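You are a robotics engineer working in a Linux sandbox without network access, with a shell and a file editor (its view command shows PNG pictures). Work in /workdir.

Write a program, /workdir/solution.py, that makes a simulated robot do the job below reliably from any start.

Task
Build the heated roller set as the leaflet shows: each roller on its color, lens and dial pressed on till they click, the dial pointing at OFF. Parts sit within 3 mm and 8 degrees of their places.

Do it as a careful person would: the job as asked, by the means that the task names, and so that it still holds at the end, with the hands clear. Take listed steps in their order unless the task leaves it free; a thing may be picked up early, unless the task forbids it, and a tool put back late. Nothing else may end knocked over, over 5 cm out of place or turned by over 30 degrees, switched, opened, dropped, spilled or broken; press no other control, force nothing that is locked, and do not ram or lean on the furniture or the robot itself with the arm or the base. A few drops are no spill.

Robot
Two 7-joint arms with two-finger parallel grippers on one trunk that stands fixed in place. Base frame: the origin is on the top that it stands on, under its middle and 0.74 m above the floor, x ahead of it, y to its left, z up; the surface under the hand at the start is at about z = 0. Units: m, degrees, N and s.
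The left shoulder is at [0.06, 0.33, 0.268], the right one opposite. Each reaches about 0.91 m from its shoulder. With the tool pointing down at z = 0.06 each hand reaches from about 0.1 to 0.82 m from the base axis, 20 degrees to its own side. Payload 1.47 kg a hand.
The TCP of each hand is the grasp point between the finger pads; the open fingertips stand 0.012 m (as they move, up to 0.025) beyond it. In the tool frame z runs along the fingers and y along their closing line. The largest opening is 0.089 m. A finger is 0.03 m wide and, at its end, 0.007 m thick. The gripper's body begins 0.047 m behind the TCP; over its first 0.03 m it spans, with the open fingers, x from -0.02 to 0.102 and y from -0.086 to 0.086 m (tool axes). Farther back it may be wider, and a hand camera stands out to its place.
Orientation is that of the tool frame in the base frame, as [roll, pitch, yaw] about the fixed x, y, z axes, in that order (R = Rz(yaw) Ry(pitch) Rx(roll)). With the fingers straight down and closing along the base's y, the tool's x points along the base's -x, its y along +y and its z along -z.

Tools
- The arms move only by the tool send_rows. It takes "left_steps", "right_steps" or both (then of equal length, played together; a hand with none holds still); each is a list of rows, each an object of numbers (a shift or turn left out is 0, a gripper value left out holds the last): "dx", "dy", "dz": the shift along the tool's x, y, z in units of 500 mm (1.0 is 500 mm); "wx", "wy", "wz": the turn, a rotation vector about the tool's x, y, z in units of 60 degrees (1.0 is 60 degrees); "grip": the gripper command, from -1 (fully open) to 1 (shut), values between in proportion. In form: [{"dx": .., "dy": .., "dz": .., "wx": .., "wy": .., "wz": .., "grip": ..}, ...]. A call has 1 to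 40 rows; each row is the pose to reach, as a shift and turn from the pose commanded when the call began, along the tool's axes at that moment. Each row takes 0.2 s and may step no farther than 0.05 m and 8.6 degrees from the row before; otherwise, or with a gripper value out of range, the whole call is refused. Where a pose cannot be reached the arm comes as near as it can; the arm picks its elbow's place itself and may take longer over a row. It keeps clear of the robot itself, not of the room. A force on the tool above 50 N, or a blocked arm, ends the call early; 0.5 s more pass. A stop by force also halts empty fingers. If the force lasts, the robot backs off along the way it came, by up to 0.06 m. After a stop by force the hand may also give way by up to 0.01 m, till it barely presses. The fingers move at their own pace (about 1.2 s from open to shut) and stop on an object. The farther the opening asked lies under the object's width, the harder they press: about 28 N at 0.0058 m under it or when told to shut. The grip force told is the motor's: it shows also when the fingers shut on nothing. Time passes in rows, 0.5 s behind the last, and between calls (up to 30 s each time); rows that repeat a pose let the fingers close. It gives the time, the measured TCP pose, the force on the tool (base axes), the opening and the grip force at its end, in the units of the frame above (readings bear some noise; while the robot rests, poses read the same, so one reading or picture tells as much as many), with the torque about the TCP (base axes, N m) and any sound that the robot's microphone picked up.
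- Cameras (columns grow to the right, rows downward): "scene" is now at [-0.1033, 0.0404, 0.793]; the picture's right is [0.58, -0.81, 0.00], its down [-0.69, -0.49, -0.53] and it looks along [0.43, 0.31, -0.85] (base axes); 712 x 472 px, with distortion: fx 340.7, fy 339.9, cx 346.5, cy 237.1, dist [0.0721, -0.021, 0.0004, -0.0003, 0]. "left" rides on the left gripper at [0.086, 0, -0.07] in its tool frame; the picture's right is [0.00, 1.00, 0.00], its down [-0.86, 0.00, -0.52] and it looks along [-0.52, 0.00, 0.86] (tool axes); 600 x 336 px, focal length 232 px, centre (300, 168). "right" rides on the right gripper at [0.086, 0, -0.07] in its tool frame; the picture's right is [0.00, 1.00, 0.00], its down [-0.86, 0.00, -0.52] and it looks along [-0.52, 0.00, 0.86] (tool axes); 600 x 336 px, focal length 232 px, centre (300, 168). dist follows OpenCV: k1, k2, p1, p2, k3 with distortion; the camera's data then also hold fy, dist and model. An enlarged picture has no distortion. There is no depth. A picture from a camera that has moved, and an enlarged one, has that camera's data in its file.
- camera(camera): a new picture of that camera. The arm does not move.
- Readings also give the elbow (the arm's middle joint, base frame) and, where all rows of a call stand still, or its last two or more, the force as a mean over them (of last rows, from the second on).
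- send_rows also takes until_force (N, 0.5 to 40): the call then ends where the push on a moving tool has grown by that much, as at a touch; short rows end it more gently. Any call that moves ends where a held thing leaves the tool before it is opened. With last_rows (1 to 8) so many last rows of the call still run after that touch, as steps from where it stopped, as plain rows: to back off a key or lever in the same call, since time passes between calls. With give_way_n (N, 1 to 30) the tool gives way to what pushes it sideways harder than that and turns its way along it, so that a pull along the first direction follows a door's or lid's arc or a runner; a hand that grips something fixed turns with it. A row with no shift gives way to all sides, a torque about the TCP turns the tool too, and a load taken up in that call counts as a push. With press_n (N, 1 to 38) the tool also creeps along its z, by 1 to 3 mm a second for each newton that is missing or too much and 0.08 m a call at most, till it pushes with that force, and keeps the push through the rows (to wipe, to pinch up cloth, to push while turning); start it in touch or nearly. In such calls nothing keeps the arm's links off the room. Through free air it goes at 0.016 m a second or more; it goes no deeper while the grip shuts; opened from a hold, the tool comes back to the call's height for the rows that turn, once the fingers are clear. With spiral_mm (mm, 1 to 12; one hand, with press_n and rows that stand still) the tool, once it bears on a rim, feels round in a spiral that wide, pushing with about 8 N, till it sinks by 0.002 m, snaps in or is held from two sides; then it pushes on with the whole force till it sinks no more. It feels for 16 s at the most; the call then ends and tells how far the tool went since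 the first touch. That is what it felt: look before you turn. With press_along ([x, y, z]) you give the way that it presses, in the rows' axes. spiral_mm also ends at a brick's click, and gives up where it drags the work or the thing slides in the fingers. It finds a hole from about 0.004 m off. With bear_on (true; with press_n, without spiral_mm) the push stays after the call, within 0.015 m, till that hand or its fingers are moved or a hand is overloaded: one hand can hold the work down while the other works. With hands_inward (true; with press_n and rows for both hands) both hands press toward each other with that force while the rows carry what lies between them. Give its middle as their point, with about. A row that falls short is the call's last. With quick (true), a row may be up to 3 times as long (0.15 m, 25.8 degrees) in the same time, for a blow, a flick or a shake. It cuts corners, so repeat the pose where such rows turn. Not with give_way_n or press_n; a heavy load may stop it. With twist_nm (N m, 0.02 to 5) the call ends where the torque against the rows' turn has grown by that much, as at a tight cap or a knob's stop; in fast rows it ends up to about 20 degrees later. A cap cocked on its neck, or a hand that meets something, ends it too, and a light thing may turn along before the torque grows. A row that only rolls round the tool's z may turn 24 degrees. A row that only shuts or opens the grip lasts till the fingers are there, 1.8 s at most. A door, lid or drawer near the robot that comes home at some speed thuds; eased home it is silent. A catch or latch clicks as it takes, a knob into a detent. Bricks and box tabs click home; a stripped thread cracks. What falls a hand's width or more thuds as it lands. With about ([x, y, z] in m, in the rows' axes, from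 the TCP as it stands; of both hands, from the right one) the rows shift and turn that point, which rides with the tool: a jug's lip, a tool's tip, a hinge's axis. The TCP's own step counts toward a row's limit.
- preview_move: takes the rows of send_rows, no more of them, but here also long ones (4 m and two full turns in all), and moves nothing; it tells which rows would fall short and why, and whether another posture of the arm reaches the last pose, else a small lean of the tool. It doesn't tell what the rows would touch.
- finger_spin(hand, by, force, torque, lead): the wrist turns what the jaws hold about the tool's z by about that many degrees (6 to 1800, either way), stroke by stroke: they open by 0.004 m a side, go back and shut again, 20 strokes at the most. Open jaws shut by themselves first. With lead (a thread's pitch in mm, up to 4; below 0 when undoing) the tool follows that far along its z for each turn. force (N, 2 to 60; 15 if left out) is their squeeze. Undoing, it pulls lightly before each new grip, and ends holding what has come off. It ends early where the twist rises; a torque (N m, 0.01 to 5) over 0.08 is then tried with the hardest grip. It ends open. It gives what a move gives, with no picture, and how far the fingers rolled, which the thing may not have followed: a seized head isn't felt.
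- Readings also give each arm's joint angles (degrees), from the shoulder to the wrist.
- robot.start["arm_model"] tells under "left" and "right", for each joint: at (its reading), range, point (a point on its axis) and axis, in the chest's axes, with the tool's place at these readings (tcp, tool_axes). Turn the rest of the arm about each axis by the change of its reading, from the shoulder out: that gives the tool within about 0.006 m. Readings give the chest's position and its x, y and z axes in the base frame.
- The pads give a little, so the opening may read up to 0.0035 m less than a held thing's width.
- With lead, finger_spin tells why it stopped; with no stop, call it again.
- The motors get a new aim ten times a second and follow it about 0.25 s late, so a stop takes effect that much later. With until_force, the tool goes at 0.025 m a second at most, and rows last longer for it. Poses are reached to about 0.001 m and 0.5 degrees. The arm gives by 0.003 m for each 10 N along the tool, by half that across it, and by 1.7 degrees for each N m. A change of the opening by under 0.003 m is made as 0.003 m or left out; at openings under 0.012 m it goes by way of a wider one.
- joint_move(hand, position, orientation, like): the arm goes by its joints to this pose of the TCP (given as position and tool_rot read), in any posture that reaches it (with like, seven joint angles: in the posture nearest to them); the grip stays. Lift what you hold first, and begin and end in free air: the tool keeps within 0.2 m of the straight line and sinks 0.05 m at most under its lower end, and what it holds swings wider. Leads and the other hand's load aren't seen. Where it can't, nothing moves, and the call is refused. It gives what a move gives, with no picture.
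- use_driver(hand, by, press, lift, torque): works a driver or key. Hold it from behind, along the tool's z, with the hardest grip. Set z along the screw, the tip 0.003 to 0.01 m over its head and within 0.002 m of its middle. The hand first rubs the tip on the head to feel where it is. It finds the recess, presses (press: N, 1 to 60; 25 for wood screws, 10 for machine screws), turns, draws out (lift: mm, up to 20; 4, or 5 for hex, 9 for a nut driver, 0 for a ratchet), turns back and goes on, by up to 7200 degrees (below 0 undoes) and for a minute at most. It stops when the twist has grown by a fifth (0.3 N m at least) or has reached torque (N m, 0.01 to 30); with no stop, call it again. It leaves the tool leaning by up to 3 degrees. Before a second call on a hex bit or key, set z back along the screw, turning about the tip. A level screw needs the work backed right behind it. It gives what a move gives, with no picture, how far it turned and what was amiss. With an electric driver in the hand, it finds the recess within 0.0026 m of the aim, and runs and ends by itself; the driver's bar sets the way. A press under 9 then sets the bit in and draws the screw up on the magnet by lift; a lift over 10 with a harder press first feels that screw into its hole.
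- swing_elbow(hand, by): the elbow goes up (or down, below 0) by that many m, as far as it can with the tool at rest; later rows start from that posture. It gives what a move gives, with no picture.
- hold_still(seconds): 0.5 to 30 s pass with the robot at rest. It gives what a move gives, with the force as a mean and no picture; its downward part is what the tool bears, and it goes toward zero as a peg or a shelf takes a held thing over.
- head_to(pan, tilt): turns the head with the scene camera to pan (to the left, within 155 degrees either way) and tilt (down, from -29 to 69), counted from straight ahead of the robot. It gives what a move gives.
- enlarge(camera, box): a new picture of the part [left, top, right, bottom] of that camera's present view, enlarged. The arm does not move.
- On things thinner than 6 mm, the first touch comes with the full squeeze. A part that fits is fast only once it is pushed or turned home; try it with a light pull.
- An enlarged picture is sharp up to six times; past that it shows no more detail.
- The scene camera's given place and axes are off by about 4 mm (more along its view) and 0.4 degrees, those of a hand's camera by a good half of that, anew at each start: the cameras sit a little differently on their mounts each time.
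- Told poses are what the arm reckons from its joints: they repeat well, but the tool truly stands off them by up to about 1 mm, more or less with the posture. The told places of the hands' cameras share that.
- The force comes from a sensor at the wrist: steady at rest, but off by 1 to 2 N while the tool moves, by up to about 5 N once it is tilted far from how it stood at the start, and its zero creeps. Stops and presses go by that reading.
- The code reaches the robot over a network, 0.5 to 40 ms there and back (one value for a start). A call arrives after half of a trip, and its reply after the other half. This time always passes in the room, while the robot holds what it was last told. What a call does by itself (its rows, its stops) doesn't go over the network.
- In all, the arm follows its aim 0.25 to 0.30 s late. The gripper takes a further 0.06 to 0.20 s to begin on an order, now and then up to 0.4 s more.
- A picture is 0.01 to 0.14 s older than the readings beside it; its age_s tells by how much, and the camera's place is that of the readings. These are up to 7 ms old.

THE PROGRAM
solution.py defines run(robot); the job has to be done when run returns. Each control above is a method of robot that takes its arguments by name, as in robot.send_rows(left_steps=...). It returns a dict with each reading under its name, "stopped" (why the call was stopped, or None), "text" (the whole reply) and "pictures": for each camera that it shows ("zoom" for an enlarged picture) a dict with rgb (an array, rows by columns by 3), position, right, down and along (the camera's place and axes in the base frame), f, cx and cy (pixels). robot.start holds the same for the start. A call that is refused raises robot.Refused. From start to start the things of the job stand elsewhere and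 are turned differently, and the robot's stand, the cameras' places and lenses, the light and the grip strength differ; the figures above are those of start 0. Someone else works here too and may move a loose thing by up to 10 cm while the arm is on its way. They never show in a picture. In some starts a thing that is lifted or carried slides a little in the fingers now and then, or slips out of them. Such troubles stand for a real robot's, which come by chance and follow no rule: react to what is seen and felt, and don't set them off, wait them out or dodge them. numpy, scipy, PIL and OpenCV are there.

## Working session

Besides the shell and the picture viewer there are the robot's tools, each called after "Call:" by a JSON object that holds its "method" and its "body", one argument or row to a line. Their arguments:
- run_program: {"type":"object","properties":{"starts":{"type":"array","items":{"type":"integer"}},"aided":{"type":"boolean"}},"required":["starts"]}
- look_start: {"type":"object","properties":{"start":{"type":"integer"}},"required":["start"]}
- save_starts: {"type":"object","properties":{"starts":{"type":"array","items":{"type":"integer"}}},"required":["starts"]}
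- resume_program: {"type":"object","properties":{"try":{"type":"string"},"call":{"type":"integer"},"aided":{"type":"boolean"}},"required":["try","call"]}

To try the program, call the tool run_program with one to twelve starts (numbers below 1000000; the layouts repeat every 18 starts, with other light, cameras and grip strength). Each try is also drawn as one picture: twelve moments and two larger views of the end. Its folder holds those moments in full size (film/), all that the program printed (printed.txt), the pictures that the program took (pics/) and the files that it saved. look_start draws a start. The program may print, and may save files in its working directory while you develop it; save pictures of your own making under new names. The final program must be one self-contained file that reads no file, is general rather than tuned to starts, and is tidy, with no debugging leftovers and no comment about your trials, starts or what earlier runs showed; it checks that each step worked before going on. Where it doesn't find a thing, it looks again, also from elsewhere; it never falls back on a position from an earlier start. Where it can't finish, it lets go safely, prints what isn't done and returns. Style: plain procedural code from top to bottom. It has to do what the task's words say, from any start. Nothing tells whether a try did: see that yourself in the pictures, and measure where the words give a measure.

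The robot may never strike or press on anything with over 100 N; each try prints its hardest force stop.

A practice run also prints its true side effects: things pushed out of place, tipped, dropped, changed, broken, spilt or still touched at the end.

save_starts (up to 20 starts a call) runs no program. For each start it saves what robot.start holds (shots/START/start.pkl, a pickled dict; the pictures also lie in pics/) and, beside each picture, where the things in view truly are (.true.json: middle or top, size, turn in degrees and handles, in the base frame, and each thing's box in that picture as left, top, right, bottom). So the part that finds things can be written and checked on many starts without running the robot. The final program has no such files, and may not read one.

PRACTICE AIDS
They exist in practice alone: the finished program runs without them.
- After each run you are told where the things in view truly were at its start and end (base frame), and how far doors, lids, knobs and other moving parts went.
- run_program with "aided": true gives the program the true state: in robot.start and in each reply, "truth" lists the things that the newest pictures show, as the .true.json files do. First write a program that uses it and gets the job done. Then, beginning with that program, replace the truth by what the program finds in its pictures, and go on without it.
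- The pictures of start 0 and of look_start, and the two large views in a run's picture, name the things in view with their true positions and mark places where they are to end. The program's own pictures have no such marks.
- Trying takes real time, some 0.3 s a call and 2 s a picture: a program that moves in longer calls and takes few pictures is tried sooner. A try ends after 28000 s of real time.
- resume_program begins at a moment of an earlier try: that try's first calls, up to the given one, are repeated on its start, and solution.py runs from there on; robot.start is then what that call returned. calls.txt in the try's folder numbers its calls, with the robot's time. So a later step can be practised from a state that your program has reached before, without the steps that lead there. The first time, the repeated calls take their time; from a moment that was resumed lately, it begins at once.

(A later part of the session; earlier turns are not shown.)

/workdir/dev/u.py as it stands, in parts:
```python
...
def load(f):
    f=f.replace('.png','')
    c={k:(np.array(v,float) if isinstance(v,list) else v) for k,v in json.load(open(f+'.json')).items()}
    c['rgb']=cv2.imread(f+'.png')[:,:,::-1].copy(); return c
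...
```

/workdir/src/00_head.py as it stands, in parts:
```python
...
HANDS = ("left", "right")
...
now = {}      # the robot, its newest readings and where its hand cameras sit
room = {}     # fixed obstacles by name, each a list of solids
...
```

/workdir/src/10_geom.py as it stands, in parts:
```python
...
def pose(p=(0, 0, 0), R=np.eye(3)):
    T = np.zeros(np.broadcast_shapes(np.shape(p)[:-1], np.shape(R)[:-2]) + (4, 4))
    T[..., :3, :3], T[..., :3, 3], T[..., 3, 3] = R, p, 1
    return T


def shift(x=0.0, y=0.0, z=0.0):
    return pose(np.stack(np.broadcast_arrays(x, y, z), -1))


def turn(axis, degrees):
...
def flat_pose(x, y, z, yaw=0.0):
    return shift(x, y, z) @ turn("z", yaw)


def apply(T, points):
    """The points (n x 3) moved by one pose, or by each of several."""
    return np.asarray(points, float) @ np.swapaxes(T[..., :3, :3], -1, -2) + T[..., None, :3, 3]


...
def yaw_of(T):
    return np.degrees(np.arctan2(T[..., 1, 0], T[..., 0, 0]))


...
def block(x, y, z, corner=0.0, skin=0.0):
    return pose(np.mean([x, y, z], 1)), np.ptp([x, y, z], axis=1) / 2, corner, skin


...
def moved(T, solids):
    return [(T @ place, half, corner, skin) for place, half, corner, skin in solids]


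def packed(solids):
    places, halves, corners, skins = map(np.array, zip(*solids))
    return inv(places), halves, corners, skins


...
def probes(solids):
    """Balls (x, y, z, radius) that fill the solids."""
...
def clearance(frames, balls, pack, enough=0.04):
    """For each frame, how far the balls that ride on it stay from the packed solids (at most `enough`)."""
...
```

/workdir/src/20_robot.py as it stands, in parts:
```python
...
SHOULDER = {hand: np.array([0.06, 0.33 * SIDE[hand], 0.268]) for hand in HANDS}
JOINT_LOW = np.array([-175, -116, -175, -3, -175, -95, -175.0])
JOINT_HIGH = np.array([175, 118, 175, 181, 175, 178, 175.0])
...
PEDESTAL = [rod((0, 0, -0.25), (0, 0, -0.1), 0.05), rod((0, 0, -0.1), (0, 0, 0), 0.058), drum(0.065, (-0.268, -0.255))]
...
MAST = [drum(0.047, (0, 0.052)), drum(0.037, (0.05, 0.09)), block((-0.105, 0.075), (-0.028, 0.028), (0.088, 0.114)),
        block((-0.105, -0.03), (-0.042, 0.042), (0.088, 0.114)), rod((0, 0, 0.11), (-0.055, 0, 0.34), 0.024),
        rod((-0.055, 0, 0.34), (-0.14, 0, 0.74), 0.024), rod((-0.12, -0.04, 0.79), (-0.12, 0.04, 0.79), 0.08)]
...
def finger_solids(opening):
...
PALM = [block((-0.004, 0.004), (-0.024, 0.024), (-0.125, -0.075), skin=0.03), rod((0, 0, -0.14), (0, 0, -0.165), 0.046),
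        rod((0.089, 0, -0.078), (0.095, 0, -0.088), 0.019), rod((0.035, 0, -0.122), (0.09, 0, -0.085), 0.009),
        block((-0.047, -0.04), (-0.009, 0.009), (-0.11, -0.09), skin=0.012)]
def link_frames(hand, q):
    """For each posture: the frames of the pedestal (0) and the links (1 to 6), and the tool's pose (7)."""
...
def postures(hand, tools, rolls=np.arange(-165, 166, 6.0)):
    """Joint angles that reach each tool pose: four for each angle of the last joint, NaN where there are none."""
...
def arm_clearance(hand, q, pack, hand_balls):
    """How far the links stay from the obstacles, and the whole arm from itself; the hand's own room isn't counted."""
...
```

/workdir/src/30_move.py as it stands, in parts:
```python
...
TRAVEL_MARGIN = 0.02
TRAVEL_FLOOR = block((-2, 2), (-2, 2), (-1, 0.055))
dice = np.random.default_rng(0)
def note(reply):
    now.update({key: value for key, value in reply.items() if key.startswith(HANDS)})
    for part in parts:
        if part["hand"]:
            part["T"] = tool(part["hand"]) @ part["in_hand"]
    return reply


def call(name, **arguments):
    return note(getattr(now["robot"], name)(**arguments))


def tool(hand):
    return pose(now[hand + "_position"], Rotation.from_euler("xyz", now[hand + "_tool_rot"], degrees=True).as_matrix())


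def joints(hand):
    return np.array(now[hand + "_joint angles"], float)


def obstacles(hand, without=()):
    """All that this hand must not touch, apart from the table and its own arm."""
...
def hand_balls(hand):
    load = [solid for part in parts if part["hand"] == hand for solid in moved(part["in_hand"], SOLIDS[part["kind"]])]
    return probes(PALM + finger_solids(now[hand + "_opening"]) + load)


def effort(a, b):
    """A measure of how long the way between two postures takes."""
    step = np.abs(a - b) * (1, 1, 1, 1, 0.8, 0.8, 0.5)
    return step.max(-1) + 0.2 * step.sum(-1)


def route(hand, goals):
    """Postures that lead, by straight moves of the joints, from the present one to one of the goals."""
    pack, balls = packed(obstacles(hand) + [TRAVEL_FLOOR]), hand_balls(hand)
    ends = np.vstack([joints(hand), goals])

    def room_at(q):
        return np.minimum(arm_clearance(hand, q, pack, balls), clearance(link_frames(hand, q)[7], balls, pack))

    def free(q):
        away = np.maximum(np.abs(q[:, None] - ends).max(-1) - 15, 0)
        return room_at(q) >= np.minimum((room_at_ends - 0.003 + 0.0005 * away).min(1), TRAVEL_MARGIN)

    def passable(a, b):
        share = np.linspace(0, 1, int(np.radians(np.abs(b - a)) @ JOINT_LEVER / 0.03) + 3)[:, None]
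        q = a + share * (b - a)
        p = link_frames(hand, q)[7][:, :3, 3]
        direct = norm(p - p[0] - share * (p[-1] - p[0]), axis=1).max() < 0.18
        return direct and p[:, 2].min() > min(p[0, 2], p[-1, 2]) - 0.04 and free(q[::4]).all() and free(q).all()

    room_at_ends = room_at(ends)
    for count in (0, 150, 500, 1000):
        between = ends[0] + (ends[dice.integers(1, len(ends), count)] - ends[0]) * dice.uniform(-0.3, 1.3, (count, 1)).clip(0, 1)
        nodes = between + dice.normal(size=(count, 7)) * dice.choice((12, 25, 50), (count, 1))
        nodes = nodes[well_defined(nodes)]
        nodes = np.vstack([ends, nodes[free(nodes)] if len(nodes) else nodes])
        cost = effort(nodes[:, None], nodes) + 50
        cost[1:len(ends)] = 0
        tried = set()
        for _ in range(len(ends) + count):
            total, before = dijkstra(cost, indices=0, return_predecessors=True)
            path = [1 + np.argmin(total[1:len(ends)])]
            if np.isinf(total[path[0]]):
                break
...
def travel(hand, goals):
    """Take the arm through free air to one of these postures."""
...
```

View /workdir/runs/012_start0/film.png

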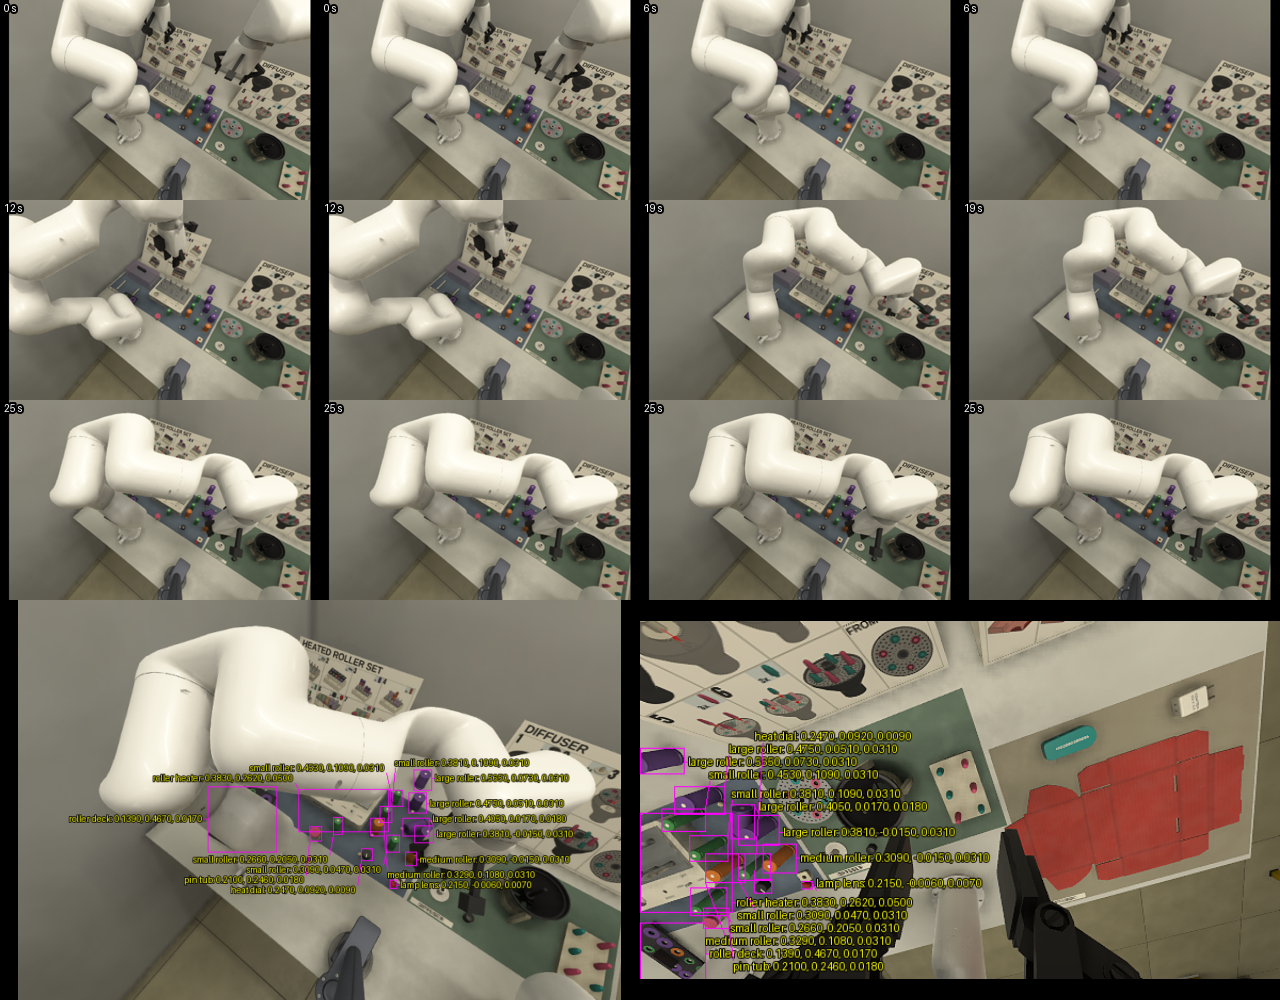

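```bash
cd /workdir; cat > dev/t11.py <<'EOF'
import time,glob,pickle,re
for f in sorted(glob.glob('src/[012]*.py')): exec(open(f).read())
np.set_printoptions(precision=4,suppress=True,linewidth=170)
log=pickle.load(open('runs/012_start0/log.pkl','rb'))
st=pickle.load(open('shots/0/start.pkl','rb'))
for tag,h,P,txt,q,o in log:
    m=re.search(r'\(row (\d+): (.*)\)',txt)
    if not m: print(tag,txt); continue
    k=int(m.group(1))-1
    hb=probes(PALM+finger_solids(o))
    if tag=='mast': pk=packed(MAST)
    elif tag=='base': pk=packed(moved(pose(SHOULDER[h]),PEDESTAL))
    else: pk=packed(moved(link_frames('left',st['left_joint angles'])[7][0],PALM+finger_solids(o)))
    c=clearance(P,hb,pk,0.2)
    print(tag,P[k][:3,3],round(yaw_of(P[k])),c[max(k-1,0):k+1],m.group(2))
EOF
python3 dev/t11.py; cat runs/012_start0/calls.txt | tail -15
```

```text
mast [0.22 0.   0.03] 0 [0.0862] joint 2, 7 at its end (1 is at the shoulder); short by 0.146 m and 72.0 degrees; no clear posture reaches the last pose from here
mast [0.1  0.   0.03] 90 [-0.0242 -0.029 ] the arm would meet the robot's body; short by 0.006 m and 0.0 degrees; no clear posture reaches the last pose from here
mast [0.12 0.   0.03] 180 [-0.025 -0.025] the arm would meet the robot's body; short by 0.004 m and 0.0 degrees; no clear posture reaches the last pose from here
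mast [ 0.0884 -0.0884  0.03  ] 135 [-0.018  -0.0215] the arm would meet the robot's body; short by 0.006 m and 0.0 degrees; no clear posture reaches the last pose from here
mast [ 0.0707 -0.0707  0.03  ] -135 [-0.0066 -0.0088] the arm would meet the robot's body; short by 0.006 m and 0.0 degrees; no clear posture reaches the last pose from here
mast [ 0.   -0.22  0.03] 180 [0.1055] joint 2, 4 at its end (1 is at the shoulder); short by 0.094 m and 0.0 degrees; no clear posture reaches the last pose from here
mast [ 0.   -0.22  0.03] -90 [0.1208] the arm would meet the robot's body; short by 0.145 m and 22.0 degrees; no clear posture reaches the last pose from here
mast [0.09 0.   0.15] 180 [-0.0132 -0.0181] the arm would meet the robot's body; short by 0.003 m and 0.0 degrees; no clear posture reaches the last pose from here; it does with the tool turned by [-30.0, 0.0, 0.0] degrees about the base axes
mast [ 0.046 -0.046  0.15 ] -135 [-0.0064 -0.0106] the arm would meet the robot's body; short by 0.004 m and 0.0 degrees; no clear posture reaches the last pose from here
mast every row is in reach
base [0.265 0.33  0.03 ] 180 [0.046 0.041] the arm would meet the robot's body; short by 0.005 m and 0.0 degrees; no clear posture reaches the last pose from here
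base [0.235 0.33  0.03 ] 90 [0.0582 0.0532] the arm would meet the robot's body; short by 0.005 m and 0.0 degrees; no clear posture reaches the last pose from here
base [0.3025 0.19   0.03  ] -160 [0.1591] the arm would meet the robot's body; short by 0.038 m and 2.0 degrees; no clear posture reaches the last pose from here
base [0.2116 0.4175 0.03  ] 150 [0.0694 0.0645] the arm would meet the robot's body; short by 0.004 m and 0.0 degrees; no clear posture reaches the last pose from here
base [0.23 0.33 0.12] 180 [ 0.003 -0.002] the arm would meet the robot's body; short by 0.006 m and 0.0 degrees; no clear posture reaches the last pose from here
hand [0.4338 0.1875 0.3533] 180 [0.0762 0.0712] the arm is stretched; short by 0.005 m and 0.0 degrees; no clear posture reaches the last pose from here
hand [0.4338 0.1875 0.3533] 135 [0.0871 0.083 ] the arm is stretched; short by 0.005 m and 0.0 degrees; no clear posture reaches the last pose from here
16 1.5 s preview_move
17 1.5 s preview_move
18 1.5 s preview_move
19 2.5 s hold_still
20 5.9 s joint_move
21 6.9 s hold_still
22 10.7 s joint_move
23 11.7 s hold_still
24 14.4 s joint_move
25 15.4 s hold_still
26 19.1 s joint_move
27 20.1 s hold_still
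28 21.9 s joint_move
29 22.9 s hold_still
30 24.8 s joint_move
```

```bash
cd /workdir; ls runs/012_start0/film; python3 - <<'EOF'
import cv2,glob,numpy as np
fs=sorted(glob.glob('runs/012_start0/film/*.png'))
ims=[cv2.imread(f) for f in fs]; print([i.shape for i in ims])
out=[cv2.resize(i[150:370,340:620],None,fx=1.5,fy=1.5) for i in ims[:12]]
cv2.imwrite('pics/a.png',np.vstack([np.hstack(out[r*4:r*4+4]) for r in range(3)]))
EOF
```

```text
00_0s.png
01_0s.png
02_6s.png
03_6s.png
04_12s.png
05_12s.png
06_19s.png
07_19s.png
08_25s.png
09_25s.png
10_25s.png
11_25s.png
[(400, 640, 3), (400, 640, 3), (400, 640, 3), (400, 640, 3), (400, 640, 3), (400, 640, 3), (400, 640, 3), (400, 640, 3), (400, 640, 3), (400, 640, 3), (400, 640, 3), (400, 640, 3)]
```

View /workdir/pics/a.png

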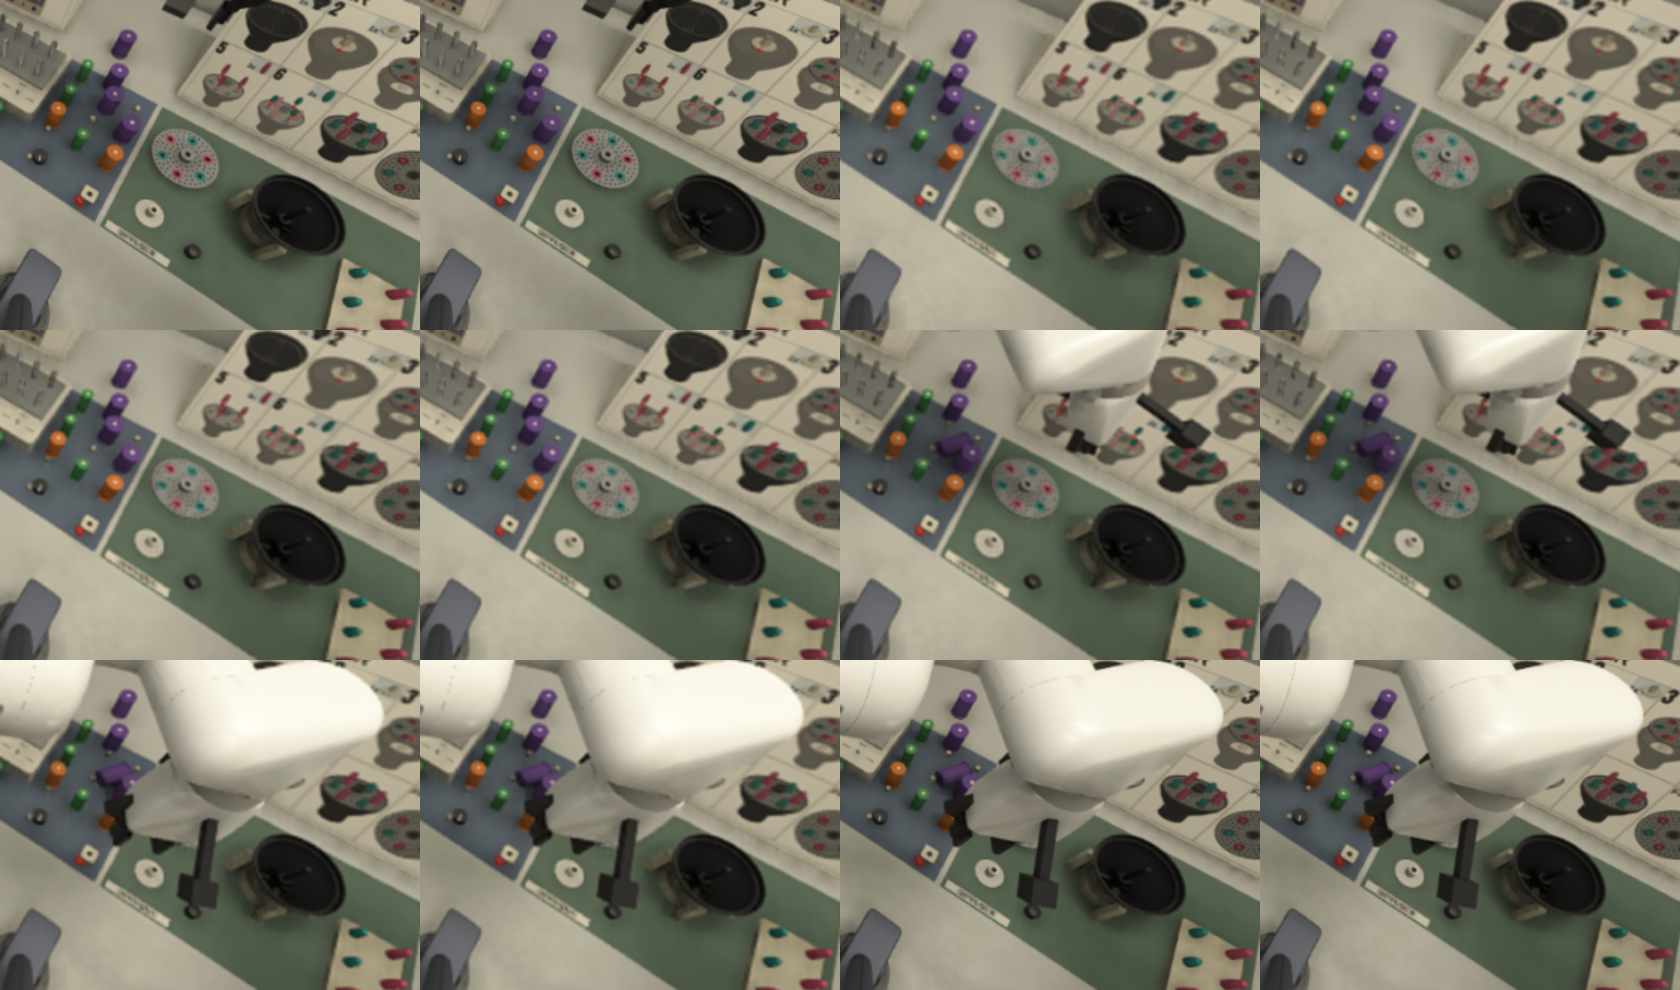

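```bash
cd /workdir; cat > dev/t12.py <<'EOF'
import time,glob,pickle,re
for f in sorted(glob.glob('src/[012]*.py')): exec(open(f).read())
np.set_printoptions(precision=3,suppress=True,linewidth=170)
for q in [[20,-50,0,130,0,90,0],[40,20,0,120,0,40,100],[40,10,11,117,2,30,-50],[40,20,0,120,0,40,-100],[0,-20,60,120,20,80,-100]]:
    T=link_frames('left',q)[7][0]; print(T[:3,3],T[:3,2])
EOF
python3 dev/t12.py
```

```text
[0.296 0.244 0.402] [ 0.163 -0.059 -0.985]
[0.447 0.005 0.066] [ 0. -0. -1.]
[ 0.429 -0.129  0.208] [ 0.212 -0.336 -0.918]
[0.447 0.005 0.066] [ 0. -0. -1.]
[ 0.195 -0.04   0.256] [-0.117  0.102 -0.988]
```

```bash
cd /workdir; python3 - <<'EOF'
s=open('src/30_move.py').read()
s=s.replace('''    step = np.abs(a - b) * (1, 1, 1, 1, 0.8, 0.8, 0.5)
    return step.max(-1) + 0.2 * step.sum(-1)
''','''    step = np.abs(a - b)
    return step.max(-1) + 0.2 * step[..., :6].sum(-1)


def strain(q):
    """A price for postures that leave the arm little room to make corrections."""
    near_end = np.maximum(25 - np.minimum(q - JOINT_LOW, JOINT_HIGH - q), 0).sum(-1)
    lined_up = np.maximum((16, 55, 30) - np.abs(q[..., [1, 3, 5]]), 0).sum(-1)
    return 4 * near_end + 3 * lined_up + 0.4 * np.abs(q[..., [2, 4]]).sum(-1)


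def reach(hand, tools, hovers, balls, without=(), margin=0.001, start=None):
    """The price of reaching each tool pose straight from its hover pose (inf if there is no way),
    and the best posture to hover in."""
    solids = obstacles(hand, without)
    pack, pack_with_table = packed(solids), packed(solids + [TABLE])
    start = joints(hand) if start is None else start
    price, best = np.full(len(tools), np.inf), np.full((len(tools), 7), np.nan)
    hand_room = np.where(apply(tools, balls[:, :3])[..., 2].min(1) > 0.0005, 1.0, -1.0)
    for share in (0, 0.1, 0.25, 0.5, 0.75, 1):
        left = hand_room > margin
        between = tools[left] + share * (hovers[left] - tools[left])
        hand_room[left] = np.minimum(hand_room[left], clearance(between, balls, pack))
    left = np.nonzero(hand_room > margin)[0]
    low, high = postures(hand, tools[left]), postures(hand, hovers[left])
    k, j = np.nonzero(np.abs(low - high).max(-1) < 50)
    if len(k):
        low, high, k = low[k, j], high[k, j], left[k]
        arm_room = np.minimum(*[arm_clearance(hand, q, pack_with_table, balls) for q in (low, high)])
        cost = 0.5 * effort(high, start) + strain(low) + strain(high) / 2
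        cost += 8000 * np.maximum(0.03 - arm_room, 0) + 30000 * np.maximum(0.008 - hand_room[k], 0)
        for i in np.argsort(-cost):
            if arm_room[i] > 0.004:
                price[k[i]], best[k[i]] = cost[i], high[i]
    return price, best
''')
s=s.replace('''TRAVEL_FLOOR =''','''TABLE = block((-2, 2), (-2, 2), (-1, 0))
TRAVEL_FLOOR =''')
open('src/30_move.py','w').write(s)
EOF
cat > dev/e_common.py <<'EOF'
import pickle,time
SOLIDS={}
MOUNT=pose((0.086,0,-0.07),np.array([[0,1,0],[-0.8557,0,-0.5175],[-0.5175,0,0.8557]]).T)
LOG=[]
def shot(h,box=None,tag=''):
    r=now['robot'].camera(camera=h) if box is None else now['robot'].enlarge(camera=h,box=[int(b) for b in box])
    LOG.append((tag,h,{k:v for k,v in now.items() if k!='robot'},list(r['pictures'].values())[0]))
def zoom_at(h,P,k,tag):
    c=apply(inv(tool(h)@MOUNT),[P])[0]; u,v=c[:2]/c[2]*232.3+(300,168)
    w,hh=round(300/k),round(168/k); u=int(np.clip(u,w,600-w)); v=int(np.clip(v,hh,336-hh))
    shot(h,[u-w,v-hh,u+w,v+hh],tag)
def fingers():
    for g in (-1,0.3):
        call('send_rows',left_steps=[{'grip':g}],right_steps=[{'grip':g}])
        for h in HANDS:
            for u in ([195,405] if g<0 else [300]): shot(h,[u-100,184,u+100,296],'finger')
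def look(h,P,dist,yaws,lean,off=10):
    # camera at dist from P, ray leaning `lean` from vertical, camera on the side `yaw`
    cams=flat_pose(*P,np.array(yaws,float))@turn('y',lean)@shift(z=dist)@turn('y',off)@turn('x',180)@turn('z',90)
    tools=cams@inv(MOUNT)
    pr,q=reach(h,tools,tools,hand_balls(h),margin=0.015)
    if np.isinf(pr.min()): print('no view',P,yaws,lean); return False
    try: travel(h,q[np.argmin(pr)])
    except Trouble as e: print(e); return False
    call('hold_still',seconds=0.5); print('look',np.round(P,2),yaws[np.argmin(pr)],round(pr.min()),joints(h)); return True
EOF
cat > dev/e_survey.py <<'EOF'
def run(robot):
    now["robot"]=robot; note(robot.start)
    for h in HANDS: LOG.append(('start',h,{k:v for k,v in now.items() if k!='robot'},robot.start['pictures'][h]))
    fingers()
    room['mast']=MAST; room['wall']=[block((-2,2),(0.51,2),(-1,2))]; room['low']=[block((0.15,1),(-1,1),(0,0.2)),block((0.5,1),(-1,1),(0,0.27))]
    travel('right',np.array([-10,-40,0,125,0,85,-60.]))
    for P,yaws in [((0.33,0.36,0),[80,90,100,-80,-90,-100]),((0.33,0.17,0),[80,90,100,-80,-90,-100]),((0.33,-0.03,0),[80,90,100,-80,-90,-100]),((0.2,0.3,0),[0,15,-15])]:
        if look('left',P,0.45,yaws,0 if len(yaws)>3 else 20,off=8): shot('left',tag='survey')
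    pickle.dump(LOG,open('log.pkl','wb'))
EOF
cat > dev/t13.py <<'EOF'
import time,glob,pickle,re
for f in sorted(glob.glob('src/[0123]*.py'))+['dev/e_common.py']: exec(open(f).read())
np.set_printoptions(precision=3,suppress=True,linewidth=170)
c=flat_pose(0,0,0,0.)@turn('y',0)@shift(z=.4)@turn('y',10)@turn('x',180)@turn('z',90)
print(c, c@inv(MOUNT))
print(link_frames('right',[-10,-40,0,125,0,85,-60.])[7])
EOF
python3 dev/t13.py
```

```text
[[ 0.    -0.985 -0.174  0.   ]
 [-1.    -0.    -0.     0.   ]
 [ 0.     0.174 -0.985  0.4  ]
 [ 0.     0.     0.     1.   ]] [[ 0.933  0.     0.361 -0.055]
 [ 0.    -1.    -0.    -0.   ]
 [ 0.361  0.    -0.933  0.304]
 [ 0.     0.     0.     1.   ]]
[[[ 0.635  0.753  0.171  0.359]
  [ 0.767 -0.641 -0.03  -0.383]
  [ 0.087  0.15  -0.985  0.403]
  [ 0.     0.     0.     1.   ]]]
```

```bash
cd /workdir; cat src/[0123]*.py dev/e_common.py dev/e_survey.py > solution.py
```

```text
(no output)
```

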